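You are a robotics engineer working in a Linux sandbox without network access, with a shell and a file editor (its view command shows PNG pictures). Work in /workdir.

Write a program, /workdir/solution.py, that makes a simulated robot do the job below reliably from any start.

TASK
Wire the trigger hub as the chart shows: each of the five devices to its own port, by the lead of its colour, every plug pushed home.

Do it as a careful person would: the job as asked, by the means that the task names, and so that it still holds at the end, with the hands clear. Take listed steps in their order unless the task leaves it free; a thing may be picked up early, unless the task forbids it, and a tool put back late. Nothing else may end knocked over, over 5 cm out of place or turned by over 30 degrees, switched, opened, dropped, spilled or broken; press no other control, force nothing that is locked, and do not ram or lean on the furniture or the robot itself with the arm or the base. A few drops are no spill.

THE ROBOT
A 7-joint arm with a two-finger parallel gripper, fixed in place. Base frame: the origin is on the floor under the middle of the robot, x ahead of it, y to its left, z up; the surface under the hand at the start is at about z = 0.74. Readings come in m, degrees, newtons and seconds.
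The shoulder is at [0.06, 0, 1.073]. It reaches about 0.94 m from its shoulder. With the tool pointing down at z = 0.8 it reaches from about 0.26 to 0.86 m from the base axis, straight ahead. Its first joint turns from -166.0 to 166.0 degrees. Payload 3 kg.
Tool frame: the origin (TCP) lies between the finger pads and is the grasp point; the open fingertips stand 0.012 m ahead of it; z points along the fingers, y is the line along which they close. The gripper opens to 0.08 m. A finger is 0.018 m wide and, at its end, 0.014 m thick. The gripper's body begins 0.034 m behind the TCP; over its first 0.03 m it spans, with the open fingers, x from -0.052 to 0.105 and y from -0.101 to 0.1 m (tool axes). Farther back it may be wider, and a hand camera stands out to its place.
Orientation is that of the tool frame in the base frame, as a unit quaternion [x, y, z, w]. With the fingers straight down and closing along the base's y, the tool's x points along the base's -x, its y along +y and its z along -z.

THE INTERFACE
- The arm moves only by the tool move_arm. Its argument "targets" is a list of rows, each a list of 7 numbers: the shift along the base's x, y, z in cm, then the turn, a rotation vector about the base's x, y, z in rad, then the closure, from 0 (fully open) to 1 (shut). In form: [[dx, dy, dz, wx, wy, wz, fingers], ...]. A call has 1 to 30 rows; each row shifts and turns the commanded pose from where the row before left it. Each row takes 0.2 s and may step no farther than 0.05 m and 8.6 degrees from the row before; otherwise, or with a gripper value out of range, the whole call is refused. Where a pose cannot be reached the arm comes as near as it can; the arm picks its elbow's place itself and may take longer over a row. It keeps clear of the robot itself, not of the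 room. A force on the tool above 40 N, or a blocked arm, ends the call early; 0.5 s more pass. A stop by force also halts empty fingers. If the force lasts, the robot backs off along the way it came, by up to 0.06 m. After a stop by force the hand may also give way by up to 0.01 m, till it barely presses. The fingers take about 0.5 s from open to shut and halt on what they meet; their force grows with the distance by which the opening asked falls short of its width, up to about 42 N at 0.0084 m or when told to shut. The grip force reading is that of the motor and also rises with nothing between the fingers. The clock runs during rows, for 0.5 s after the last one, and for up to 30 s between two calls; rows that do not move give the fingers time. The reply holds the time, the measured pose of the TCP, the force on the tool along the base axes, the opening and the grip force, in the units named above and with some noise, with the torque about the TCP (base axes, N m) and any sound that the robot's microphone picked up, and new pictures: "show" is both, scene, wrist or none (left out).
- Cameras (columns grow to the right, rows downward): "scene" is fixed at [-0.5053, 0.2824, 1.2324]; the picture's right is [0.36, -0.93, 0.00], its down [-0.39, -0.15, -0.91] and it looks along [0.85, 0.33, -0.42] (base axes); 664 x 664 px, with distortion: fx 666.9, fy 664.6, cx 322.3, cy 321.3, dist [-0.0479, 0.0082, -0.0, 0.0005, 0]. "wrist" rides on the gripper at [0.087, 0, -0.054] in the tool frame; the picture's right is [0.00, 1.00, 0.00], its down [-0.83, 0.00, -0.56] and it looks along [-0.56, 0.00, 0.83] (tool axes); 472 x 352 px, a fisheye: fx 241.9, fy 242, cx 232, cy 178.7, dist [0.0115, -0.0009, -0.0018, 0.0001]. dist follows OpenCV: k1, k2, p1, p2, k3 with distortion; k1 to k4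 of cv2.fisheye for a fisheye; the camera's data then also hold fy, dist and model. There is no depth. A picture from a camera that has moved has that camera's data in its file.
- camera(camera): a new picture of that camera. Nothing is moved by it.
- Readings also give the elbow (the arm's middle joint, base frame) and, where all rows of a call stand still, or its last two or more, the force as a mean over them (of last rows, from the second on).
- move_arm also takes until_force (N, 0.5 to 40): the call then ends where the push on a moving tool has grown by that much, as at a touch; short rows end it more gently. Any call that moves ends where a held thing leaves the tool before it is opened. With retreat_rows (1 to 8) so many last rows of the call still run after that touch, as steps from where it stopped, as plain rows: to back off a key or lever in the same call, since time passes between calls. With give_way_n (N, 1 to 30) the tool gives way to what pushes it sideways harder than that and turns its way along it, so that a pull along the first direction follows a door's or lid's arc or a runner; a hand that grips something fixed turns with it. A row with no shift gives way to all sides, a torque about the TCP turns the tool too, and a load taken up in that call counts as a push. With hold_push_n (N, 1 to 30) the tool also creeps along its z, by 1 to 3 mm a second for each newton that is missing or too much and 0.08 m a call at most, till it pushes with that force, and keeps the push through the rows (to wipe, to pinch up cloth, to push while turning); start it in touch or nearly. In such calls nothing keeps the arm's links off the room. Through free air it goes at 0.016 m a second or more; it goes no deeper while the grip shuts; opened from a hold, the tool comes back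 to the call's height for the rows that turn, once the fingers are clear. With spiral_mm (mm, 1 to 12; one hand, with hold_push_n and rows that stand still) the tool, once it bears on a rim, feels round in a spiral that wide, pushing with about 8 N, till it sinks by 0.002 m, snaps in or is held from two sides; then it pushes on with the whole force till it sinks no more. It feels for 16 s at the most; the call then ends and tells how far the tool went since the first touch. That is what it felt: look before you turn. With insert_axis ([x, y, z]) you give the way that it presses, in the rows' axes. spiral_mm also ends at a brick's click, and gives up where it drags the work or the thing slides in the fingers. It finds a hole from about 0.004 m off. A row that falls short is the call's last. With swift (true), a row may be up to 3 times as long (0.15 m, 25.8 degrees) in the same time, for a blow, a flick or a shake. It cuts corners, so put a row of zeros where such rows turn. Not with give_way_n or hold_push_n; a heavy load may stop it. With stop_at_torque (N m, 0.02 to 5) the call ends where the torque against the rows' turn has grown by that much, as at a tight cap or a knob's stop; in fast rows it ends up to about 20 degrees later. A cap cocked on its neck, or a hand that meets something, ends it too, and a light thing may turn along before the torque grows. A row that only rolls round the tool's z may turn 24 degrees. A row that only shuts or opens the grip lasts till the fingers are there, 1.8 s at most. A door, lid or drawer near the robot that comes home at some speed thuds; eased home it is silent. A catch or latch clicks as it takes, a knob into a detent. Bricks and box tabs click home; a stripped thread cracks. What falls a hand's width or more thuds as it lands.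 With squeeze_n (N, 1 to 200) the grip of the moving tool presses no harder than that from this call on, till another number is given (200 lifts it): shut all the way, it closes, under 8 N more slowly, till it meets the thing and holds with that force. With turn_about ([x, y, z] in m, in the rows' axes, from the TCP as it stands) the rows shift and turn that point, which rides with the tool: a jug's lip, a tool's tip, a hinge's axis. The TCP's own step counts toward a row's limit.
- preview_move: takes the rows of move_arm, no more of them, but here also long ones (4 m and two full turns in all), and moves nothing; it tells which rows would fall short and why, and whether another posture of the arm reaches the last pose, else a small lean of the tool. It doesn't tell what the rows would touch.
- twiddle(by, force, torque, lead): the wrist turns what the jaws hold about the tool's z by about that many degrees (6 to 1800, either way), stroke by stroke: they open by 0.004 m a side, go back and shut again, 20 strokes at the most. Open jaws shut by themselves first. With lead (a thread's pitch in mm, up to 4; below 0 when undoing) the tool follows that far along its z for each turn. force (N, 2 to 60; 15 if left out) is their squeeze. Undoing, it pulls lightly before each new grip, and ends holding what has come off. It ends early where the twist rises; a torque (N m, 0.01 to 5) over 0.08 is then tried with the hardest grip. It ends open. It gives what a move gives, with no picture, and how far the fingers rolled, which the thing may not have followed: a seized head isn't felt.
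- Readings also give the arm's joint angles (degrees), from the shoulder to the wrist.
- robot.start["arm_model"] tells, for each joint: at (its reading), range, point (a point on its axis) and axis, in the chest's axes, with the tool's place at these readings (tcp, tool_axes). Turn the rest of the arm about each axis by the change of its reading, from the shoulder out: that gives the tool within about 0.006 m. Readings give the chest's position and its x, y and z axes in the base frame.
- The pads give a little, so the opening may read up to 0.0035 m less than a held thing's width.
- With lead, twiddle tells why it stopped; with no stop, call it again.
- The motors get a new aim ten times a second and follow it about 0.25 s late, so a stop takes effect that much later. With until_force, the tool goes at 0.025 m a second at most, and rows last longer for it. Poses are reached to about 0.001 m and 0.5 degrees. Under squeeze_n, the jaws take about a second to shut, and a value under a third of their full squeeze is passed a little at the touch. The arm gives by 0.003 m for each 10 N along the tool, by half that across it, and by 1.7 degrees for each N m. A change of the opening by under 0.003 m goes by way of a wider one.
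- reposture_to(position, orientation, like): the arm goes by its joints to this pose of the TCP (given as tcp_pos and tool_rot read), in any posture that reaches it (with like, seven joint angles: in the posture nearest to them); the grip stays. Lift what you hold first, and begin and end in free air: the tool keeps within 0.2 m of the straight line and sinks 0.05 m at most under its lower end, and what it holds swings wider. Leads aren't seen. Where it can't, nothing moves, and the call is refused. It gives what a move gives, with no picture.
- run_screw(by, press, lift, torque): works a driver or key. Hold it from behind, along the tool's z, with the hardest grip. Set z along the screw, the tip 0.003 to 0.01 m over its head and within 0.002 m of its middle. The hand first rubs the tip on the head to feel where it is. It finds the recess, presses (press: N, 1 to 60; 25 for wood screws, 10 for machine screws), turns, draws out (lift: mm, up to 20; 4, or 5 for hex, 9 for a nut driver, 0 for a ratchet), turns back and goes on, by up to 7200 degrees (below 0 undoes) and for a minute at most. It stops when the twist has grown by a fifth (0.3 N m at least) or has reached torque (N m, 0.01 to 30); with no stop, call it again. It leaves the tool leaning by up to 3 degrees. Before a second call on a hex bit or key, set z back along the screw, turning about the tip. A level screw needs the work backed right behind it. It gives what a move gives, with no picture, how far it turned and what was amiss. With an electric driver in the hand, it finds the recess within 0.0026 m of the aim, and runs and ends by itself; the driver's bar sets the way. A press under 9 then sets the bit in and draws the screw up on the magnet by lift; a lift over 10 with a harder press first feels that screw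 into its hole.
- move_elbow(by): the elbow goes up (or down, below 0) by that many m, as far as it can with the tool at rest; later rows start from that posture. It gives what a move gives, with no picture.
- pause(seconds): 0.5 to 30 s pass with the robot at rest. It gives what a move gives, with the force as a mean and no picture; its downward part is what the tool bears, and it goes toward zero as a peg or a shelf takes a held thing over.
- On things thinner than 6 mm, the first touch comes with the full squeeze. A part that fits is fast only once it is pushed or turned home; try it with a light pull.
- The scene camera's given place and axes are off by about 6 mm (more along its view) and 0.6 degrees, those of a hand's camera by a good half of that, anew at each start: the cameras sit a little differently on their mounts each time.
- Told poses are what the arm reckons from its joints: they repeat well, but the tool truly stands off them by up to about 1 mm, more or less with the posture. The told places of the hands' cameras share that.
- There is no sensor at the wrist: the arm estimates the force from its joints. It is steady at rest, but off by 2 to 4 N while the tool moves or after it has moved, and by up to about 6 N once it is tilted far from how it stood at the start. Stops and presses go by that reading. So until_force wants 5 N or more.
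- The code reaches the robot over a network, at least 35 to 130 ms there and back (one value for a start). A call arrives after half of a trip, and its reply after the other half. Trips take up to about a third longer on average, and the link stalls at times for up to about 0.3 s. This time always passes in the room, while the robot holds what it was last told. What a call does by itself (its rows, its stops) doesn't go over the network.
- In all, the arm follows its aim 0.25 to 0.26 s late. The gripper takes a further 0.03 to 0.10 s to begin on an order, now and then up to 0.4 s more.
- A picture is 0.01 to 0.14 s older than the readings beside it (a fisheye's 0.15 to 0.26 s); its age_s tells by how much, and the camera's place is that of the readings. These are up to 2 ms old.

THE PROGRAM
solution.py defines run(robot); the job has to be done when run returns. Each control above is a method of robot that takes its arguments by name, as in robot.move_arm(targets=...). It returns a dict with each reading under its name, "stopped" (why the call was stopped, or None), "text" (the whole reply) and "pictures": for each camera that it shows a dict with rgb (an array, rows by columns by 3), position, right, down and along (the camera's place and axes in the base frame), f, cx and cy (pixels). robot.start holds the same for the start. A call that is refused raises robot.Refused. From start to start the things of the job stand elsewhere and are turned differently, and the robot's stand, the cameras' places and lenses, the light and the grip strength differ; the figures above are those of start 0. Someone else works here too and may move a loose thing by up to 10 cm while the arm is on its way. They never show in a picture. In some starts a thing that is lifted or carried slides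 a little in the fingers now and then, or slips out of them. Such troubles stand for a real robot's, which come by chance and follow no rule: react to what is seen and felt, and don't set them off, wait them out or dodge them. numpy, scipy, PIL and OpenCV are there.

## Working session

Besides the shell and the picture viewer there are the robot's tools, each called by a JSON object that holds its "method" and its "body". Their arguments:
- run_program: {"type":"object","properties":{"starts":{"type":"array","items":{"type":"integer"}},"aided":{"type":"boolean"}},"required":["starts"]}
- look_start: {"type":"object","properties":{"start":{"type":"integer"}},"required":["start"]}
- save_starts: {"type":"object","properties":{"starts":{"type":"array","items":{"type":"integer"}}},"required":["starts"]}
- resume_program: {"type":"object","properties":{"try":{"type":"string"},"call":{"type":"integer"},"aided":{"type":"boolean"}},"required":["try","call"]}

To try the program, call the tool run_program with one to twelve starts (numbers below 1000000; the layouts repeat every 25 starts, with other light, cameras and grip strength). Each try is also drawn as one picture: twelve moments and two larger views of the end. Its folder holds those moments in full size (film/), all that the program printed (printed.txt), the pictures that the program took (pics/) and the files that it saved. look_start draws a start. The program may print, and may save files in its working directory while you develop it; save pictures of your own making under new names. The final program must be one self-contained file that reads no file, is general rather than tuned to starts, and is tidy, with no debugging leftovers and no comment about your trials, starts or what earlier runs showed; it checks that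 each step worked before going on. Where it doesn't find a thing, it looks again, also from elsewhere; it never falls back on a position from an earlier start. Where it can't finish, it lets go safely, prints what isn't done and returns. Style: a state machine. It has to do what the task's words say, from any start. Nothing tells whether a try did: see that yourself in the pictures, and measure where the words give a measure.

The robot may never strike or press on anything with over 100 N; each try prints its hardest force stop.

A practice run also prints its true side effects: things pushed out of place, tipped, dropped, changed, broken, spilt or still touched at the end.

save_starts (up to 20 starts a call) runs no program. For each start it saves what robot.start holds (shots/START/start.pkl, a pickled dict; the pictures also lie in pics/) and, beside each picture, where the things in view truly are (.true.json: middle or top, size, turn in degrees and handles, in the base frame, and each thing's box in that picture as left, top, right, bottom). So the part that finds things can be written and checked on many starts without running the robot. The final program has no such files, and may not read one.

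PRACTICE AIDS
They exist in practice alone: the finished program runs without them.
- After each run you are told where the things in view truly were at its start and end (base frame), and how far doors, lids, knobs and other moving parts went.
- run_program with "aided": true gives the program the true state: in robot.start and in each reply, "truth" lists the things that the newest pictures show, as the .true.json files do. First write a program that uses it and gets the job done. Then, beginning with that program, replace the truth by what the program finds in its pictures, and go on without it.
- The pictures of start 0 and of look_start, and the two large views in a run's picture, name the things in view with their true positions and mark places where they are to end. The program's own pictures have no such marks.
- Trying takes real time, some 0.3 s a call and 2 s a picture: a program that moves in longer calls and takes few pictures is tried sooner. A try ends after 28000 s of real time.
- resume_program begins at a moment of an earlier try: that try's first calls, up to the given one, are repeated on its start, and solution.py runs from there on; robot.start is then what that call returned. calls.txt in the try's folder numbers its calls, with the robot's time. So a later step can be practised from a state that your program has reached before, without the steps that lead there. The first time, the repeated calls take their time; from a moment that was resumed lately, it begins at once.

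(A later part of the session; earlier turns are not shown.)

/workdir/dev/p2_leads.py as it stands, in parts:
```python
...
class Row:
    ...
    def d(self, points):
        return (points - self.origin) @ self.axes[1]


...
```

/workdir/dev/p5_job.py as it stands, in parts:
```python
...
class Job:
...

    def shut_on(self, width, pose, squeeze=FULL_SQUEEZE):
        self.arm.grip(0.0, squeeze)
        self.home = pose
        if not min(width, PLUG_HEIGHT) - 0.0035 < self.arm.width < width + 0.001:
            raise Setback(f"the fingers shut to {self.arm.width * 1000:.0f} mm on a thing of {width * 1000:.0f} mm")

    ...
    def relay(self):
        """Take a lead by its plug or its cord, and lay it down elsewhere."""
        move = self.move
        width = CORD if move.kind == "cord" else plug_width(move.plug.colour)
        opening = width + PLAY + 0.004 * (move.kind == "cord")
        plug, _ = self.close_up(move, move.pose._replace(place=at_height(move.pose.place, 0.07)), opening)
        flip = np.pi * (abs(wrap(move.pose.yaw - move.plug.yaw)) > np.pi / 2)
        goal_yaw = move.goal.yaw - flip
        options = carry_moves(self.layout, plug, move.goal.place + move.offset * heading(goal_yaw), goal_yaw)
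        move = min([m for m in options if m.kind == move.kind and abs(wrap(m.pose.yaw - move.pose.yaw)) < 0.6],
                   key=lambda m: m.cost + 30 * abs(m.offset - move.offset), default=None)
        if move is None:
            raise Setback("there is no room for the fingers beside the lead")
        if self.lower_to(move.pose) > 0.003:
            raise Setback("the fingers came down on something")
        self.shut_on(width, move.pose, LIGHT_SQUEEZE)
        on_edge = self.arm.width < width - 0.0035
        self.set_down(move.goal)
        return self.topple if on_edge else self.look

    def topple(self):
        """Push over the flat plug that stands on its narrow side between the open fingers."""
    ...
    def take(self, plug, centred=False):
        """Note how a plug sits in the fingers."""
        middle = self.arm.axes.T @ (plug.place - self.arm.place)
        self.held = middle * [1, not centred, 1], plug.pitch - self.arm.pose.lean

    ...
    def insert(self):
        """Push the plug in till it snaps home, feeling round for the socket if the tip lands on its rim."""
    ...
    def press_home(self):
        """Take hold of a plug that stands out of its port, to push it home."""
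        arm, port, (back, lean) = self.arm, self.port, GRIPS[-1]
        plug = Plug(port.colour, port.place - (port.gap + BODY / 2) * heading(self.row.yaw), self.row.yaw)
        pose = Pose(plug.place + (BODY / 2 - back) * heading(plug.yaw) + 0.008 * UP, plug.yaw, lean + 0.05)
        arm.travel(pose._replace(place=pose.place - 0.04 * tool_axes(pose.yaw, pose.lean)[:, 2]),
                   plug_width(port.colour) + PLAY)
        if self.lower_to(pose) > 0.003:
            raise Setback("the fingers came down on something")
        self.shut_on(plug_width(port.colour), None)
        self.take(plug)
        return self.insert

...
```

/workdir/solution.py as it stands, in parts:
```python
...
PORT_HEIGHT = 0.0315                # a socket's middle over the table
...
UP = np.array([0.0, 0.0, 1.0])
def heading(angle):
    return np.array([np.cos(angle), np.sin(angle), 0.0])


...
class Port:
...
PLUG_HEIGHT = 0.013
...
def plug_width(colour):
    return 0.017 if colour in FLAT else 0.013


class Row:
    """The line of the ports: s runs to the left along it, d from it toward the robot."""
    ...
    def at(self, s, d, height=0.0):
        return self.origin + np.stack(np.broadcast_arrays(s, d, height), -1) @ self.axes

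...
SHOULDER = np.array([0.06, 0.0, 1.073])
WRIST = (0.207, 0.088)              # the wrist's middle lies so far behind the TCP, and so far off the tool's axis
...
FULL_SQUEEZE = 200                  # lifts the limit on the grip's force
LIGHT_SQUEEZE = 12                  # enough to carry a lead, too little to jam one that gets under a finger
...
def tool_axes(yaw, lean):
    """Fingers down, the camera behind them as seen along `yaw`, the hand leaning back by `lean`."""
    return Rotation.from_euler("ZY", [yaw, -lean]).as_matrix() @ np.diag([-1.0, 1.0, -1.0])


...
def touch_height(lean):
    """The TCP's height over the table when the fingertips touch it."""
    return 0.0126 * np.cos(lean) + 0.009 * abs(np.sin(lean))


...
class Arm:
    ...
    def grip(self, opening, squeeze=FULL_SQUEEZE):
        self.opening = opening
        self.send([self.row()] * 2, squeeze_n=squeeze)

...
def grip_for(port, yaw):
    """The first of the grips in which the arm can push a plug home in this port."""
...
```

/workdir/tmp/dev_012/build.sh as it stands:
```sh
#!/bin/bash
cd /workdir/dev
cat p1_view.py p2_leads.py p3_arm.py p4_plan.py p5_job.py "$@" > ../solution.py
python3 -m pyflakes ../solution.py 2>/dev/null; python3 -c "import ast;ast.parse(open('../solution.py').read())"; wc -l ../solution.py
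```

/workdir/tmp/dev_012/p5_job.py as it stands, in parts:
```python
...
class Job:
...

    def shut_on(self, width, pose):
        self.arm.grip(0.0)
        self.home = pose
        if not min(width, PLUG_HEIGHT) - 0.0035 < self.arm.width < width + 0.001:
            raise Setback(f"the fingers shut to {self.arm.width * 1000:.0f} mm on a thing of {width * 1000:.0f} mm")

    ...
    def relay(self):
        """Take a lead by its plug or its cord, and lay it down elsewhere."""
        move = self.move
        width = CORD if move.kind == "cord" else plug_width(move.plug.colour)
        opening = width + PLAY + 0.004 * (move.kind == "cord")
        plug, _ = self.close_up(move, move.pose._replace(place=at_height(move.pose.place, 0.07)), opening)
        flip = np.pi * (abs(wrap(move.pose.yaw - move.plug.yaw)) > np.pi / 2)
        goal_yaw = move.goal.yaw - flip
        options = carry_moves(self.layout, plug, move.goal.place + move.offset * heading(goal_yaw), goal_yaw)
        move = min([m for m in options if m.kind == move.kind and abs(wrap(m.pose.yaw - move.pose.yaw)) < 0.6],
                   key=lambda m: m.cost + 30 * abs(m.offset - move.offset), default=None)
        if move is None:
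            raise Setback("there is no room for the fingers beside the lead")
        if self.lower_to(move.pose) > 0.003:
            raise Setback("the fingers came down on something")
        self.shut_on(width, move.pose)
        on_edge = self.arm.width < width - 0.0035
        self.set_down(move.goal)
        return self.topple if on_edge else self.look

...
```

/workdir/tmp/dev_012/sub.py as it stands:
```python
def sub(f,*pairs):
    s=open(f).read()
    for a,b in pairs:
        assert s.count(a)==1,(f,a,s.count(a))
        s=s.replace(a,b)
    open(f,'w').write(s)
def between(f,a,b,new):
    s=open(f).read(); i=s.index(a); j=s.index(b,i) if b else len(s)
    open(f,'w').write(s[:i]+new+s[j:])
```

```bash
cd /workdir/dev; python3 - <<'E'
from sub import *
sub('p5_job.py',('''    def shut_on(self, width, pose, squeeze=FULL_SQUEEZE):
        self.arm.grip(0.0, squeeze)
''','''    def shut_on(self, width, pose):
        """Shut the fingers lightly, and check that they have the thing and no more."""
        self.arm.grip(0.0, LIGHT_SQUEEZE)
'''),('self.shut_on(width, move.pose, LIGHT_SQUEEZE)','self.shut_on(width, move.pose)'),
('''            return self.topple
        self.take(''','''            return self.topple
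        arm.grip(0.0, FULL_SQUEEZE)
        self.take('''),('''        self.shut_on(plug_width(port.colour), None)
''','''        self.shut_on(plug_width(port.colour), None)
        arm.grip(0.0, FULL_SQUEEZE)
'''))
E
./build.sh dbg.py; cat > t18.py <<'E'
import sys; sys.path.insert(0,'/workdir')
from solution import *
for name,hub,yaw in [('front',(0.68,y),0) for y in (0.065,-0.035,-0.185,-0.235,-0.26,-0.285,-0.335)]+[('side',(x,0.729),np.pi/2) for x in (-0.065,0.035,0.235,0.26,0.285,0.335)]:
    row=Row(hub,yaw); out=[]
    for s in (0.29,-0.245,-0.325):
        port=Port('purple',False,row.at(s,0,PORT_HEIGHT)); back,lean=grip_for(port,yaw)
        place = port.place - (back - 0.004) * heading(yaw) + (touch_height(lean) - PLUG_HEIGHT / 2) * UP
        along = tool_axes(yaw, lean)[:, 2]; wrist = place - WRIST[0] * along - SHOULDER
        out.append((round(np.degrees(lean)),round(float(np.hypot(wrist @ along, np.linalg.norm(np.cross(wrist, along)) - WRIST[1])),3)))
    print(name,hub,out)
E
python3 t18.py; grep -h '] mount' ../runs/01[234]*/log.txt ../runs/022*/log.txt | sed -e 's/.*\] \(\[[^]]*\]\) -\?[0-9.e-]* \[(.*/\1/' | awk '{gsub(/[][]/,""); printf "%.3f %.3f\n",$1,$2}' | awk '{printf "%.2f %.2f\n",$1,$2}' | sort | uniq -c
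```

```text
1400 ../solution.py
front (0.68, 0.065) [(25, 0.56), (25, 0.486), (25, 0.515)]
front (0.68, -0.035) [(25, 0.513), (25, 0.523), (25, 0.563)]
front (0.68, -0.185) [(25, 0.468), (25, 0.603), (25, 0.654)]
front (0.68, -0.235) [(25, 0.461), (25, 0.634), (25, 0.689)]
front (0.68, -0.26) [(25, 0.459), (25, 0.651), (25, 0.707)]
front (0.68, -0.285) [(25, 0.458), (25, 0.668), (30, 0.715)]
front (0.68, -0.335) [(25, 0.46), (25, 0.703), (30, 0.753)]
side (-0.065, 0.729) [(25, 0.681), (25, 0.574), (25, 0.592)]
side (0.035, 0.729) [(25, 0.633), (25, 0.598), (25, 0.627)]
side (0.235, 0.729) [(25, 0.573), (25, 0.684), (30, 0.717)]
side (0.26, 0.729) [(25, 0.569), (25, 0.697), (30, 0.732)]
side (0.285, 0.729) [(25, 0.566), (25, 0.711), (30, 0.748)]
side (0.335, 0.729) [(25, 0.563), (30, 0.729), (30, 0.781)]
      1 0.03 0.73
      4 0.04 0.73
      2 0.09 0.73
      2 0.13 0.73
      2 0.14 0.73
      1 0.18 0.73
      2 0.19 0.73
      1 0.23 0.73
      1 0.24 0.73
      2 0.68 -0.04
      2 0.68 -0.13
      4 0.68 -0.14
      2 0.68 -0.18
      4 0.68 -0.23
      2 0.68 -0.24
```

```bash
cd /workdir/dev; python3 - <<'E'
import glob,re,numpy as np
n=0
for f in sorted(glob.glob('../runs/0[012][0-9]_*/log.txt')):
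    L=open(f).read().split('\n')
    for i,l in enumerate(L):
        if "['HELD']" in l:
            n+=1
            m=re.search(r"prior err \[(.*?)\] yaw (\S+) pitch (\S+) tilt (\S+)",l)
            if not m: print(f[8:20],l[:90]); continue
            e=np.array(m[1].split(),float); dp=abs(abs(float(m[3]))-abs(90-float(m[4])))
            if np.abs(e).max()>3 or dp>5: print(f[8:20],l.split(']')[0],l.split()[3],e,m[3],m[4])
        if 'leaves' in l or 'left the' in l or 'slip' in l or 'thud' in l: print(f[8:20],l[:200])
print(n)
E
grep -c spiral ../runs/022*/log.txt | tr '\n' ' '; grep -h 'snap False' ../runs/022*/log.txt ../runs/014*/log.txt
```

```text
007_start1/l [53|79]    send {} (0.172,0.172) h=0.0699 F [0.3 0.1 0.2] w 0.0206 ['heard: thud']
007_start1/l [82|130]    send {} (0.083,0.069) h=0.1454 F [-1.1  0.5  0.1] w 0.0496 ['heard: thud']
007_start1/l [120|189]    send {} (0.084,0.070) h=0.1447 F [-1.1  0.5 -0.3] w 0.0503 ['heard: thud']
007_start1/l [148|230]    send {} (0.085,0.071) h=0.1452 F [0.1 0.4 0.4] w 0.0496 ['heard: thud']
007_start1/l [256|391]    send {} (0.085,0.070) h=0.1447 F [-0.3 -0.1  0.3] w 0.0498 ['heard: thud']
007_start1/l [345|540]    send {} (-0.287,0.138) h=0.0705 F [-0.5  1.   1.6] w 0.0248 ['heard: thud']
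007_start1/l [390|614]    send {} (0.150,0.076) h=0.0705 F [-0.6  0.7  1.8] w 0.025 ['heard: thud']
007_start1/l [449|711]    send {} (-0.170,0.129) h=0.0622 F [ 1.6 -0.1  1.8] w 0.0119 ['heard: thud']
007_start1/l [450|711]    send {'show': 'wrist'} (-0.170,0.130) h=0.0621 F [1.4 0.3 2. ] w 0.0119 ['mean force: [-0.19, 1.38, 1.77]', 'heard: thud']
007_start1/l [611|954]    send {} (0.041,0.070) h=0.1456 F [-0.   1.6  0.3] w 0.0503 ['heard: thud']
007_start1/l [697|1089]    send {} (0.043,0.071) h=0.1454 F [-0.3  1.9 -0.3] w 0.0502 ['heard: thud']
007_start1/l [758|1187]    send {} (-0.163,0.071) h=0.0698 F [0.8 0.8 0.9] w 0.0252 ['heard: thud']
007_start1/l [768|1202]    send {} (0.179,0.204) h=0.2500 F [-0.   1.   0.3] w 0.0 ['heard: thud']
007_start1/l [784|1230]    send {} (-0.221,0.074) h=0.0693 F [-0.4  1.3  0.9] w 0.016 ['heard: thud']
007_start1/l [818|1287]    send {} (-0.164,0.069) h=0.0706 F [-0.2  0.7  0.2] w 0.0252 ['heard: thud']
007_start1/l [848|1333]    send {} (-0.219,0.085) h=0.0694 F [-0.1  1.1  0. ] w 0.0248 ['heard: thud']
007_start1/l [884|1388]    send {} (-0.102,0.120) h=0.0705 F [-0.3  1.8  1. ] w 0.0253 ['heard: thud']
007_start7/l [51|87]    send {} (-0.198,0.068) h=0.0707 F [ 0.1 -1.2  1.4] w 0.0165 ['heard: thud']
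007_start7/l [75|127]    send {} (0.188,0.101) h=0.0702 F [-1.3 -1.7  0.4] w 0.0156 ['heard: thud']
007_start7/l [119|205]    send {} (-0.181,0.117) h=0.0694 F [-1.  -0.8 -0.1] w 0.0205 ['heard: thud']
007_start7/l [146|249]    send {} (0.104,0.286) h=0.0694 F [ 0.5 -0.8  0.4] w 0.0207 ['heard: thud']
007_start7/l [162|273]    send {} (-0.167,0.068) h=0.0710 F [-0.7 -0.3  0.1] w 0.0207 ['heard: thud']
007_start7/l [196|336]    send {} (0.178,0.087) h=0.0697 F [-0.2 -0.7 -0.7] w 0.0209 ['heard: thud']
007_start7/l [220|377]    send {} (0.123,0.094) h=0.0704 F [-0.5 -0.9  0.9] w 0.0205 ['heard: thud']
007_start7/l [249|427]    send {} (0.002,0.330) h=0.0697 F [-0.9 -1.   0. ] w 0.0255 ['heard: thud']
007_start7/l [271|463]    send {} (-0.244,0.070) h=0.1447 F [-1.5 -2.2  0.8] w 0.0502 ['heard: thud']
007_start7/l [360|584 red [-0.8  1.2 -4. ] 0.0 73
007_start7/l [362|591 red [-0.3 -0.7 -2.3] -0.3 76
007_start7/l [414|690]    send {} (0.084,0.070) h=0.1452 F [-0.6 -0.6  0.6] w 0.0497 ['heard: thud']
007_start7/l [458|758]    send {} (0.084,0.070) h=0.1452 F [-1.3 -1.2  0.9] w 0.0495 ['heard: thud']
007_start7/l [491|812]    send {} (0.084,0.070) h=0.1453 F [-0.2 -1.1  1.1] w 0.0504 ['heard: thud']
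007_start7/l [528|876]    send {} (-0.031,0.195) h=0.0709 F [ 0.  -1.1  0.5] w 0.0255 ['heard: thud, thud']
007_start7/l [554|925]    send {} (-0.244,0.070) h=0.1453 F [-0.6 -2.1  0.6] w 0.0497 ['heard: thud']
007_start7/l [589|986]    send {} (-0.244,0.070) h=0.1442 F [-1.5 -1.   0.8] w 0.0499 ['heard: thud']
007_start7/l [618|1034]    send {} (-0.244,0.070) h=0.1445 F [-0.6 -1.7  0.8] w 0.0495 ['heard: thud']
007_start7/l [721|1192]    send {} (-0.156,0.073) h=0.0697 F [ 0.  -0.9 -0.3] w 0.0251 ['heard: thud']
007_start7/l [796|1314]    send {} (-0.323,0.069) h=0.1450 F [ 0.  -0.8 -0.7] w 0.0497 ['heard: thud']
007_start7/l [833|1375]    send {} (-0.207,0.050) h=0.0710 F [-0.8 -1.4 -0.3] w 0.0251 ['heard: thud']
010_start0/l [396|668|p128 blue [-1.3  0.2  1.3] -0.1 102
011_start1/l [416|730|p115 blue [-1.1  0.3  0.5] -25.1 70
011_start1/l [610|1075|p161 green [ 0.6 -0.1  0.9] -24.6 71
012_start1/l [322|567|p84]    send {'show': 'wrist'} (0.180,0.204) h=0.2498 F [-2.   1.1  0.3] w 0.0 ['heard: thud']
012_start4/l [405|716|p99]    send {} (-0.181,0.205) h=0.2498 F [ 1.8 -0.7  0.6] w 0.0 ['heard: thud']
012_start7/l [482|888|p135 purple [-1.3  0.4 -0.5] -24.7 79
013_start5/l [344|622|p91 purple [ 0.1 -0.  -0.2] -24.9 71
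014_start28/ [718|1458|p232 green [ 1.4 -1.8 -4. ] -25.5 85
014_start28/ [728|1488|p233 green [ 1.4 -2.1 -3.2] -25.5 86
014_start54/ [301|548|p84 blue [-1.8  0.   0.5] -24.9 72
022_start207 [141|244|p42]    send {} (-0.289,0.132) h=0.0572 F [ 0.5 -0.1 -2.8] w 0.002 ['heard: thud', 'stopped in row 2: the force on the tool passed its limit at 164 N (the readings are from after the stop); t
022_start58/ [322|563|p83 blue [-0.5 -0.2 -0.2] -25.2 70
390
../runs/022_start186/log.txt:0 ../runs/022_start207/log.txt:0 ../runs/022_start253/log.txt:0 ../runs/022_start257/log.txt:0 ../runs/022_start28/log.txt:0 ../runs/022_start51/log.txt:0 ../runs/022_start52/log.txt:0 ../runs/022_start56/log.txt:0 ../runs/022_start58/log.txt:0 ../runs/022_start59/log.txt:0 ../runs/022_start60/log.txt:0 ../runs/022_start79/log.txt:0 [716|1456|p231] insert the green port of the device snap False gap 102.0 -> aim
[726|1486|p232] insert the green port of the device snap False gap 100.4 -> aim
```

{"method": "run_program", "body": {"starts": [207,58,83,75,80,76,81,129], "aided": true}}

```text
start 207: the program ran to its end; ended at 1195 s after 686 calls; force stops 0; side effects: none; picture: runs/025_start207/film.png
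truly, at the start (base frame, m): blue lead middle [-0.057, 0.663, 0.743]; blue plug middle [-0.27, 0.626, 0.746], turned 100.0 degrees; blue plug middle [0.155, 0.698, 0.746], turned -80.0 degrees; red lead middle [-0.003, 0.556, 0.743]; red plug middle [-0.217, 0.55, 0.746], turned 91.0 degrees; red plug middle [0.211, 0.561, 0.746], turned -89.0 degrees; yellow lead middle [0.131, 0.638, 0.744]; yellow plug middle [0.341, 0.588, 0.746], turned -103.0 degrees; yellow plug middle [-0.079, 0.689, 0.747], turned 77.0 degrees; green lead middle [0.066, 0.478, 0.743]; green plug middle [0.275, 0.524, 0.746], turned -78.0 degrees; green plug middle [-0.143, 0.433, 0.746], turned 102.0 degrees; purple lead middle [0.051, 0.615, 0.744]; purple plug middle [0.265, 0.628, 0.747], turned -90.0 degrees; purple plug middle [-0.161, 0.599, 0.746], turned 92.0 degrees
truly, at the end (base frame, m): blue lead middle [-0.128, 0.621, 0.755]; blue plug middle [-0.255, 0.717, 0.772], turned 0.0 degrees; blue plug middle [-0.007, 0.717, 0.772], turned 0.0 degrees; red lead middle [-0.101, 0.604, 0.756]; red plug middle [-0.15, 0.716, 0.772], turned 0.0 degrees; red plug middle [-0.049, 0.716, 0.772], turned 0.0 degrees; yellow lead middle [0.116, 0.609, 0.754]; yellow plug middle [0.205, 0.718, 0.772], turned 0.0 degrees; yellow plug middle [0.035, 0.718, 0.772], turned 0.0 degrees; green lead middle [0.206, 0.607, 0.756]; green plug middle [0.28, 0.715, 0.772], turned 0.0 degrees; green plug middle [0.119, 0.716, 0.772], turned 0.0 degrees; purple lead middle [0.219, 0.629, 0.757]; purple plug middle [0.36, 0.715, 0.772], turned 0.0 degrees; purple plug middle [0.077, 0.715, 0.771], turned 0.0 degrees; wiring chart middle [0.06, 0.924, 0.873], turned -1.0 degrees
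relay: the arm was stopped: stopped in row 6: the held thing left the tool; the commanded pose is now the measured one
relay: the fingers shut to 14 mm on a thing of 13 mm
All five devices are wired to the hub.
time 1195.0 effort {'green': 4, 'red': 4, 'purple': 6, 'yellow': 10, 'blue': 9} setbacks 2

start 58: the program ran to its end; ended at 1010 s after 593 calls; force stops 0; side effects: none; picture: runs/025_start58/film.png
truly, at the start (base frame, m): blue lead middle [0.608, 0.034, 0.744]; blue plug middle [0.626, 0.249, 0.746], turned -7.0 degrees; blue plug middle [0.596, -0.182, 0.746], turned 177.0 degrees; red lead middle [0.508, -0.02, 0.743]; red plug middle [0.507, 0.193, 0.746], turned 0.0 degrees; red plug middle [0.508, -0.234, 0.746], turned -180.0 degrees; yellow lead middle [0.586, -0.121, 0.743]; yellow plug middle [0.541, -0.333, 0.746], turned 169.0 degrees; yellow plug middle [0.627, 0.09, 0.746], turned -11.0 degrees; green lead middle [0.431, -0.094, 0.743]; green plug middle [0.435, -0.308, 0.746], turned -179.0 degrees; green plug middle [0.426, 0.12, 0.746], turned 1.0 degrees; purple lead middle [0.563, -0.108, 0.744]; purple plug middle [0.591, -0.32, 0.746], turned -175.0 degrees; purple plug middle [0.53, 0.102, 0.746], turned 8.0 degrees
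truly, at the end (base frame, m): blue lead middle [0.571, 0.128, 0.754]; blue plug middle [0.667, 0.255, 0.772], turned -90.0 degrees; blue plug middle [0.667, 0.007, 0.772], turned -90.0 degrees; red lead middle [0.554, 0.101, 0.755]; red plug middle [0.666, 0.15, 0.771], turned -90.0 degrees; red plug middle [0.666, 0.049, 0.772], turned -90.0 degrees; yellow lead middle [0.559, -0.116, 0.753]; yellow plug middle [0.668, -0.205, 0.772], turned -90.0 degrees; yellow plug middle [0.668, -0.035, 0.772], turned -90.0 degrees; green lead middle [0.557, -0.206, 0.755]; green plug middle [0.665, -0.28, 0.771], turned -90.0 degrees; green plug middle [0.665, -0.119, 0.771], turned -91.0 degrees; purple lead middle [0.579, -0.218, 0.757]; purple plug middle [0.665, -0.36, 0.772], turned -90.0 degrees; purple plug middle [0.665, -0.077, 0.772], turned -90.0 degrees; wiring chart middle [0.874, -0.009, 0.873], turned -91.0 degrees
All five devices are wired to the hub.
time 1009.6 effort {'green': 4, 'red': 4, 'purple': 6, 'blue': 6, 'yellow': 4} setbacks 0

start 83: the program ran to its end; ended at 1016 s after 601 calls; force stops 0; side effects: none; picture: runs/025_start83/film.png
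truly, at the start (base frame, m): blue lead middle [0.608, 0.034, 0.744]; blue plug middle [0.626, 0.249, 0.746], turned -7.0 degrees; blue plug middle [0.596, -0.182, 0.746], turned 177.0 degrees; red lead middle [0.508, -0.02, 0.743]; red plug middle [0.507, 0.193, 0.746], turned 0.0 degrees; red plug middle [0.508, -0.234, 0.746], turned -180.0 degrees; yellow lead middle [0.586, -0.121, 0.743]; yellow plug middle [0.541, -0.333, 0.746], turned 169.0 degrees; yellow plug middle [0.627, 0.09, 0.746], turned -11.0 degrees; green lead middle [0.431, -0.094, 0.743]; green plug middle [0.435, -0.308, 0.746], turned -179.0 degrees; green plug middle [0.426, 0.12, 0.746], turned 1.0 degrees; purple lead middle [0.563, -0.108, 0.744]; purple plug middle [0.591, -0.32, 0.746], turned -175.0 degrees; purple plug middle [0.53, 0.102, 0.746], turned 8.0 degrees
truly, at the end (base frame, m): blue lead middle [0.571, 0.128, 0.754]; blue plug middle [0.667, 0.255, 0.772], turned -90.0 degrees; blue plug middle [0.667, 0.007, 0.772], turned -90.0 degrees; red lead middle [0.554, 0.101, 0.755]; red plug middle [0.666, 0.15, 0.772], turned -90.0 degrees; red plug middle [0.666, 0.049, 0.772], turned -90.0 degrees; yellow lead middle [0.559, -0.116, 0.753]; yellow plug middle [0.668, -0.205, 0.772], turned -90.0 degrees; yellow plug middle [0.668, -0.035, 0.772], turned -90.0 degrees; green lead middle [0.558, -0.206, 0.755]; green plug middle [0.666, -0.28, 0.772], turned -90.0 degrees; green plug middle [0.666, -0.119, 0.772], turned -90.0 degrees; purple lead middle [0.579, -0.219, 0.757]; purple plug middle [0.665, -0.36, 0.772], turned -90.0 degrees; purple plug middle [0.665, -0.077, 0.772], turned -90.0 degrees; wiring chart middle [0.874, -0.009, 0.873], turned -91.0 degrees
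All five devices are wired to the hub.
time 1015.6 effort {'green': 4, 'red': 4, 'purple': 6, 'blue': 6, 'yellow': 4} setbacks 0

start 75: the program ran to its end; ended at 992 s after 566 calls; force stops 0; side effects: none; picture: runs/025_start75/film.png
truly, at the start (base frame, m): blue lead middle [0.148, 0.669, 0.743]; blue plug middle [-0.066, 0.685, 0.746], turned 85.0 degrees; blue plug middle [0.363, 0.653, 0.746], turned -93.0 degrees; red lead middle [0.297, 0.616, 0.745]; red plug middle [0.083, 0.617, 0.746], turned -92.0 degrees; red plug middle [0.511, 0.632, 0.746], turned 95.0 degrees; yellow lead middle [0.231, 0.68, 0.743]; yellow plug middle [0.446, 0.665, 0.746], turned -93.0 degrees; yellow plug middle [0.017, 0.709, 0.746], turned 79.0 degrees; green lead middle [0.344, 0.506, 0.743]; green plug middle [0.557, 0.494, 0.746], turned -93.0 degrees; green plug middle [0.13, 0.519, 0.746], turned 87.0 degrees; purple lead middle [0.19, 0.576, 0.743]; purple plug middle [0.403, 0.59, 0.746], turned -84.0 degrees; purple plug middle [-0.022, 0.563, 0.746], turned 89.0 degrees
truly, at the end (base frame, m): blue lead middle [0.072, 0.621, 0.754]; blue plug middle [-0.055, 0.717, 0.772], turned 0.0 degrees; blue plug middle [0.193, 0.717, 0.772], turned 0.0 degrees; red lead middle [0.099, 0.603, 0.755]; red plug middle [0.05, 0.716, 0.772], turned 0.0 degrees; red plug middle [0.151, 0.716, 0.772], turned 0.0 degrees; yellow lead middle [0.316, 0.609, 0.754]; yellow plug middle [0.405, 0.718, 0.772], turned 0.0 degrees; yellow plug middle [0.235, 0.718, 0.772], turned 0.0 degrees; green lead middle [0.406, 0.607, 0.756]; green plug middle [0.48, 0.715, 0.772], turned 0.0 degrees; green plug middle [0.319, 0.716, 0.772], turned 0.0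 degrees; purple lead middle [0.418, 0.628, 0.758]; purple plug middle [0.56, 0.715, 0.772], turned -1.0 degrees; purple plug middle [0.277, 0.715, 0.772], turned 1.0 degrees; wiring chart middle [0.235, 0.928, 0.873], turned 0.0 degrees
relay: the arm was stopped: stopped in row 7: the held thing left the tool; the commanded pose is now the measured one
All five devices are wired to the hub.
time 991.7 effort {'green': 4, 'purple': 4, 'red': 4, 'blue': 7, 'yellow': 5} setbacks 1

start 80: the program ran to its end; ended at 907 s after 518 calls; force stops 0; side effects: none; picture: runs/025_start80/film.png
truly, at the start (base frame, m): blue lead middle [-0.03, 0.61, 0.743]; blue plug middle [-0.244, 0.585, 0.746], turned 97.0 degrees; blue plug middle [0.185, 0.634, 0.746], turned -84.0 degrees; red lead middle [0.034, 0.516, 0.743]; red plug middle [-0.177, 0.549, 0.746], turned 81.0 degrees; red plug middle [0.245, 0.479, 0.746], turned -96.0 degrees; yellow lead middle [0.112, 0.65, 0.743]; yellow plug middle [0.328, 0.634, 0.746], turned -94.0 degrees; yellow plug middle [-0.103, 0.664, 0.746], turned 86.0 degrees; green lead middle [0.019, 0.488, 0.744]; green plug middle [0.216, 0.556, 0.746], turned -64.0 degrees; green plug middle [-0.191, 0.481, 0.746], turned 85.0 degrees; purple lead middle [0.059, 0.598, 0.743]; purple plug middle [0.272, 0.588, 0.746], turned -89.0 degrees; purple plug middle [-0.153, 0.622, 0.747], turned 79.0 degrees
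truly, at the end (base frame, m): blue lead middle [-0.078, 0.62, 0.754]; blue plug middle [-0.205, 0.717, 0.772], turned 0.0 degrees; blue plug middle [0.042, 0.717, 0.771], turned 0.0 degrees; red lead middle [-0.051, 0.604, 0.755]; red plug middle [-0.1, 0.716, 0.772], turned 0.0 degrees; red plug middle [0.001, 0.716, 0.772], turned 0.0 degrees; yellow lead middle [0.166, 0.609, 0.754]; yellow plug middle [0.255, 0.718, 0.772], turned 0.0 degrees; yellow plug middle [0.085, 0.718, 0.772], turned 0.0 degrees; green lead middle [0.256, 0.608, 0.755]; green plug middle [0.33, 0.716, 0.772], turned 0.0 degrees; green plug middle [0.169, 0.716, 0.771], turned 0.0 degrees; purple lead middle [0.268, 0.629, 0.757]; purple plug middle [0.41, 0.716, 0.772], turned 0.0 degrees; purple plug middle [0.127, 0.715, 0.772], turned 0.0 degrees; wiring chart middle [0.069, 0.918, 0.873], turned 0.0 degrees
All five devices are wired to the hub.
time 907.0 effort {'green': 4, 'red': 4, 'purple': 5, 'blue': 4, 'yellow': 5} setbacks 0

start 76: the program ran to its end; ended at 954 s after 551 calls; force stops 0; side effects: none; picture: runs/025_start76/film.png
truly, at the start (base frame, m): blue lead middle [0.61, -0.072, 0.743]; blue plug middle [0.617, 0.143, 0.746], turned -2.0 degrees; blue plug middle [0.6, -0.287, 0.746], turned 178.0 degrees; red lead middle [0.506, -0.038, 0.743]; red plug middle [0.49, 0.175, 0.746], turned 4.0 degrees; red plug middle [0.522, -0.251, 0.746], turned -176.0 degrees; yellow lead middle [0.644, -0.196, 0.743]; yellow plug middle [0.647, -0.412, 0.746], turned -179.0 degrees; yellow plug middle [0.641, 0.02, 0.746], turned 1.0 degrees; green lead middle [0.458, -0.19, 0.743]; green plug middle [0.488, -0.402, 0.746], turned -172.0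 degrees; green plug middle [0.429, 0.022, 0.746], turned 8.0 degrees; purple lead middle [0.555, -0.211, 0.743]; purple plug middle [0.572, -0.423, 0.746], turned -175.0 degrees; purple plug middle [0.536, 0.002, 0.746], turned 5.0 degrees
truly, at the end (base frame, m): blue lead middle [0.57, 0.027, 0.754]; blue plug middle [0.667, 0.155, 0.772], turned -90.0 degrees; blue plug middle [0.667, -0.093, 0.772], turned -90.0 degrees; red lead middle [0.554, 0.001, 0.755]; red plug middle [0.666, 0.05, 0.772], turned -90.0 degrees; red plug middle [0.666, -0.051, 0.772], turned -90.0 degrees; yellow lead middle [0.559, -0.217, 0.754]; yellow plug middle [0.668, -0.305, 0.772], turned -90.0 degrees; yellow plug middle [0.668, -0.135, 0.772], turned -90.0 degrees; green lead middle [0.558, -0.306, 0.756]; green plug middle [0.666, -0.38, 0.772], turned -90.0 degrees; green plug middle [0.666, -0.219, 0.772], turned -90.0 degrees; purple lead middle [0.579, -0.318, 0.758]; purple plug middle [0.665, -0.46, 0.772], turned -90.0 degrees; purple plug middle [0.665, -0.177, 0.772], turned -90.0 degrees; wiring chart middle [0.87, -0.188, 0.873], turned -89.0 degrees
All five devices are wired to the hub.
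time 953.6 effort {'green': 4, 'red': 4, 'purple': 5, 'blue': 6, 'yellow': 5} setbacks 0

start 81: the program ran to its end; ended at 1020 s after 592 calls; force stops 0; side effects: none; picture: runs/025_start81/film.png
truly, at the start (base frame, m): blue lead middle [0.595, -0.166, 0.743]; blue plug middle [0.583, 0.049, 0.746], turned 2.0 degrees; blue plug middle [0.617, -0.381, 0.746], turned -174.0 degrees; red lead middle [0.529, -0.17, 0.743]; red plug middle [0.533, 0.043, 0.746], turned -5.0 degrees; red plug middle [0.565, -0.379, 0.746], turned -162.0 degrees; yellow lead middle [0.629, -0.157, 0.743]; yellow plug middle [0.638, -0.373, 0.746], turned -175.0 degrees; yellow plug middle [0.627, 0.059, 0.746], turned 0.0 degrees; green lead middle [0.497, -0.336, 0.743]; green plug middle [0.533, -0.546, 0.746], turned -171.0 degrees; green plug middle [0.464, -0.125, 0.746], turned 10.0 degrees; purple lead middle [0.578, -0.348, 0.743]; purple plug middle [0.622, -0.557, 0.746], turned -168.0 degrees; purple plug middle [0.534, -0.14, 0.746], turned 12.0 degrees
truly, at the end (base frame, m): blue lead middle [0.57, -0.073, 0.755]; blue plug middle [0.667, 0.055, 0.772], turned -89.0 degrees; blue plug middle [0.667, -0.193, 0.772], turned -90.0 degrees; red lead middle [0.554, -0.1, 0.755]; red plug middle [0.666, -0.05, 0.772], turned -90.0 degrees; red plug middle [0.666, -0.151, 0.772], turned -90.0 degrees; yellow lead middle [0.559, -0.316, 0.753]; yellow plug middle [0.668, -0.405, 0.772], turned -90.0 degrees; yellow plug middle [0.668, -0.235, 0.771], turned -90.0 degrees; green lead middle [0.558, -0.406, 0.755]; green plug middle [0.666, -0.48, 0.772], turned -90.0 degrees; green plug middle [0.666, -0.319, 0.772], turned -90.0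 degrees; purple lead middle [0.579, -0.418, 0.758]; purple plug middle [0.665, -0.56, 0.772], turned -90.0 degrees; purple plug middle [0.665, -0.277, 0.772], turned -89.0 degrees; wiring chart middle [0.878, -0.21, 0.873], turned -90.0 degrees
relay: the arm was stopped: stopped in row 6: the held thing left the tool; the commanded pose is now the measured one
All five devices are wired to the hub.
time 1020.1 effort {'green': 4, 'red': 4, 'purple': 5, 'blue': 8, 'yellow': 4} setbacks 1

start 129: the program ran to its end; ended at 1079 s after 606 calls; force stops 0; side effects: none; picture: runs/025_start129/film.png
truly, at the start (base frame, m): blue lead middle [0.085, 0.636, 0.743]; blue plug middle [-0.131, 0.641, 0.746], turned 89.0 degrees; blue plug middle [0.3, 0.63, 0.746], turned -91.0 degrees; red lead middle [0.097, 0.523, 0.743]; red plug middle [-0.113, 0.488, 0.746], turned 98.0 degrees; red plug middle [0.307, 0.554, 0.746], turned -83.0 degrees; yellow lead middle [0.169, 0.661, 0.743]; yellow plug middle [0.385, 0.645, 0.746], turned -94.0 degrees; yellow plug middle [-0.046, 0.675, 0.746], turned 86.0 degrees; green lead middle [0.049, 0.545, 0.744]; green plug middle [0.258, 0.503, 0.746], turned -102.0 degrees; green plug middle [-0.161, 0.578, 0.746], turned 82.0 degrees; purple lead middle [0.21, 0.584, 0.743]; purple plug middle [0.424, 0.583, 0.746], turned -90.0 degrees; purple plug middle [-0.003, 0.583, 0.746], turned 90.0 degrees
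truly, at the end (base frame, m): blue lead middle [-0.028, 0.62, 0.754]; blue plug middle [-0.155, 0.717, 0.771], turned 1.0 degrees; blue plug middle [0.093, 0.717, 0.772], turned 0.0 degrees; red lead middle [0.0, 0.603, 0.755]; red plug middle [-0.05, 0.716, 0.772], turned 1.0 degrees; red plug middle [0.051, 0.716, 0.772], turned 0.0 degrees; yellow lead middle [0.216, 0.609, 0.753]; yellow plug middle [0.305, 0.718, 0.772], turned 0.0 degrees; yellow plug middle [0.135, 0.718, 0.772], turned 0.0 degrees; green lead middle [0.306, 0.608, 0.756]; green plug middle [0.38, 0.716, 0.772], turned 0.0 degrees; green plug middle [0.219, 0.716, 0.772], turned 0.0 degrees; purple lead middle [0.318, 0.629, 0.758]; purple plug middle [0.46, 0.716, 0.772], turned 0.0 degrees; purple plug middle [0.177, 0.716, 0.772], turned 0.0 degrees; wiring chart middle [0.135, 0.924, 0.873], turned 0.0 degrees
pick: there is no room for the fingers beside the plug
pick: there is no room for the fingers beside the plug
pick: there is no room for the fingers beside the plug
All five devices are wired to the hub.
time 1079.2 effort {'green': 4, 'red': 4, 'purple': 4, 'blue': 9, 'yellow': 5} setbacks 3
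```

```bash
cd /workdir/dev; for r in 207 75 81; do grep -B5 -A1 'relay RAISED' ../runs/025_start$r/log.txt | cut -c1-190 | sed -e 's/ q \[.*//' -e 's/| prior $//'; done; python3 - <<'E'
import glob,re,collections
W=collections.defaultdict(list)
for f in sorted(glob.glob('../runs/025_*/log.txt')):
    k=None
    for l in open(f):
        m=re.search(r"choose -> (\w+) \('(\w+)', '(\w+)'",l)
        if m: k=(m[2],m[3])
        if 'squeeze_n' in l: W[k].append(round(float(re.search(r' w ([\d.]+)',l)[1])*1000,1))
for k in sorted(W): print(k,len(W[k]),sorted(W[k])[:3],sorted(W[k])[-5:])
E
```

```text
[256|455|p66] choose -> relay ('plug', 'blue', '0.000', '(-0.110,0.142)', '91', '(-0.140,0.140)', '0.02')
[258|460|p67]    fit ['LYING'] blue m=0.71 d [-0.7 -0.3 -0. ] -0.5 0.0 err [-1.  -1.3 -0. ] yaw 0 pitch 0.0 tilt 90 ft [0.74, 0.753] 
[263|466|p67]    send {'until_force': 10} (-0.109,0.142) h=0.0136 F [-2.5  1.   0.7] w 0.0252 []
[264|467|p67]    send {'squeeze_n': 12} (-0.109,0.142) h=0.0137 F [-0.7  1.3  0.9] w 0.0167 []
[265|469|p67]    send {} (-0.140,0.140) h=0.0546 F [-1.7  1.5  0.1] w 0.0 ['stopped in row 6: the held thing left the tool; the commanded pose is now the measured one']
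[265|469|p67] relay RAISED Setback('the arm was stopped: stopped in row 6: the held thing left the tool; the commanded pose is now the measured one')
[273|484|p69] choose -> relay ('cord', 'blue', '0.038', '(-0.076,0.141)', '92', '(-0.102,0.141)', '1.20')
--
[386|677|p93] inspect [('the blue port of the device', True, 0.0)]
[386|677|p93] choose -> relay ('plug', 'yellow', '0.007', '(-0.265,0.224)', '92', '(-0.253,0.181)', '2.27')
[388|682|p94]    fit ['LYING'] yellow m=0.98 d [ 0.8 -0.2 -0. ] 0.9 0.0 err [-0.4 -0.8 -0. ] yaw 1 pitch 0.0 tilt 90 ft [0.74, 0.753] 
[390|686|p94]    send {'until_force': 10} (-0.265,0.224) h=0.0148 F [-1.3  1.5 -0.3] w 0.0211 []
[391|692|p94]    send {'squeeze_n': 12} (-0.265,0.224) h=0.0148 F [-1.5  0.9 -0.4] w 0.0143 []
[391|692|p94] relay RAISED Setback('the fingers shut to 14 mm on a thing of 13 mm')
[399|707|p96] choose -> relay ('cord', 'yellow', '0.158', '(-0.114,0.225)', '85', '(-0.103,0.198)', '2.40')
[172|304|p49] choose -> relay ('plug', 'blue', '-0.007', '(-0.111,0.152)', '89', '(-0.128,0.225)', '0.50')
[174|309|p50]    fit ['LYING'] blue m=0.73 d [-0.7 -0.7 -0. ] -1.8 0.0 err [-1.3 -0.4 -0. ] yaw -1 pitch 0.0 tilt 90 ft [0.74, 0.753] 
[176|313|p50]    send {'until_force': 10} (-0.111,0.153) h=0.0160 F [0.8 3.1 0.1] w 0.0248 []
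[177|314|p50]    send {'squeeze_n': 12} (-0.111,0.154) h=0.0160 F [0.3 1.8 1.1] w 0.0167 []
[178|316|p50]    send {} (-0.127,0.225) h=0.0546 F [ 0.8  0.6 -0.9] w 0.0 ['stopped in row 7: the held thing left the tool; the commanded pose is now the measured one']
[178|316|p50] relay RAISED Setback('the arm was stopped: stopped in row 7: the held thing left the tool; the commanded pose is now the measured one')
[186|330|p52] choose -> relay ('plug', 'blue', '0.000', '(-0.110,0.148)', '95', '(-0.125,0.225)', '0.03')
[284|499|p74] choose -> relay ('plug', 'blue', '0.000', '(-0.125,0.225)', '91', '(-0.160,0.200)', '0.26')
[286|503|p75]    fit ['LYING'] blue m=0.74 d [-0.8  0.4 -0. ] -1.1 0.0 err [-3.1 -1.  -0. ] yaw -0 pitch 0.0 tilt 90 ft [0.74, 0.753] 
[291|508|p75]    send {'until_force': 10} (-0.125,0.225) h=0.0158 F [1.3 0.2 4.3] w 0.025 []
[292|510|p75]    send {'squeeze_n': 12} (-0.125,0.225) h=0.0158 F [ 0.5 -0.8  2.7] w 0.0166 []
[293|512|p75]    send {} (-0.160,0.200) h=0.0556 F [ 0.4 -0.4  1.1] w 0.0 ['stopped in row 6: the held thing left the tool; the commanded pose is now the measured one']
[293|512|p75] relay RAISED Setback('the arm was stopped: stopped in row 6: the held thing left the tool; the commanded pose is now the measured one')
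[303|532|p78]    seat m=1.00 [ 0.7 -0.9 -0. ]
('cord', 'blue') 4 [3.2, 3.2, 3.4] [3.2, 3.2, 3.4, 3.4]
('cord', 'purple') 2 [3.2, 3.4] [3.2, 3.4]
('cord', 'yellow') 4 [3.4, 3.4, 3.4] [3.4, 3.4, 3.4, 3.5]
('plug', 'blue') 19 [16.5, 16.5, 16.6] [16.7, 16.7, 16.7, 16.7, 16.7]
('plug', 'green') 16 [12.1, 12.1, 12.1] [12.2, 12.2, 12.3, 12.4, 12.6]
('plug', 'purple') 16 [16.5, 16.5, 16.6] [16.7, 16.7, 16.7, 16.7, 16.7]
('plug', 'red') 16 [11.9, 12.1, 12.1] [12.3, 12.4, 12.5, 12.5, 12.5]
('plug', 'yellow') 12 [12.1, 12.1, 12.2] [12.2, 12.4, 12.5, 12.9, 14.3]
('wire', 'blue') 16 [16.5, 16.6, 16.6] [16.7, 16.7, 16.7, 16.7, 16.7]
('wire', 'green') 16 [12.1, 12.1, 12.1] [12.2, 12.2, 12.2, 12.3, 12.3]
('wire', 'purple') 16 [16.6, 16.6, 16.6] [16.7, 16.7, 16.7, 16.7, 16.7]
('wire', 'red') 16 [12.0, 12.1, 12.1] [12.2, 12.2, 12.3, 12.4, 12.5]
('wire', 'yellow') 16 [12.1, 12.1, 12.2] [12.2, 12.2, 12.3, 12.3, 12.4]
```

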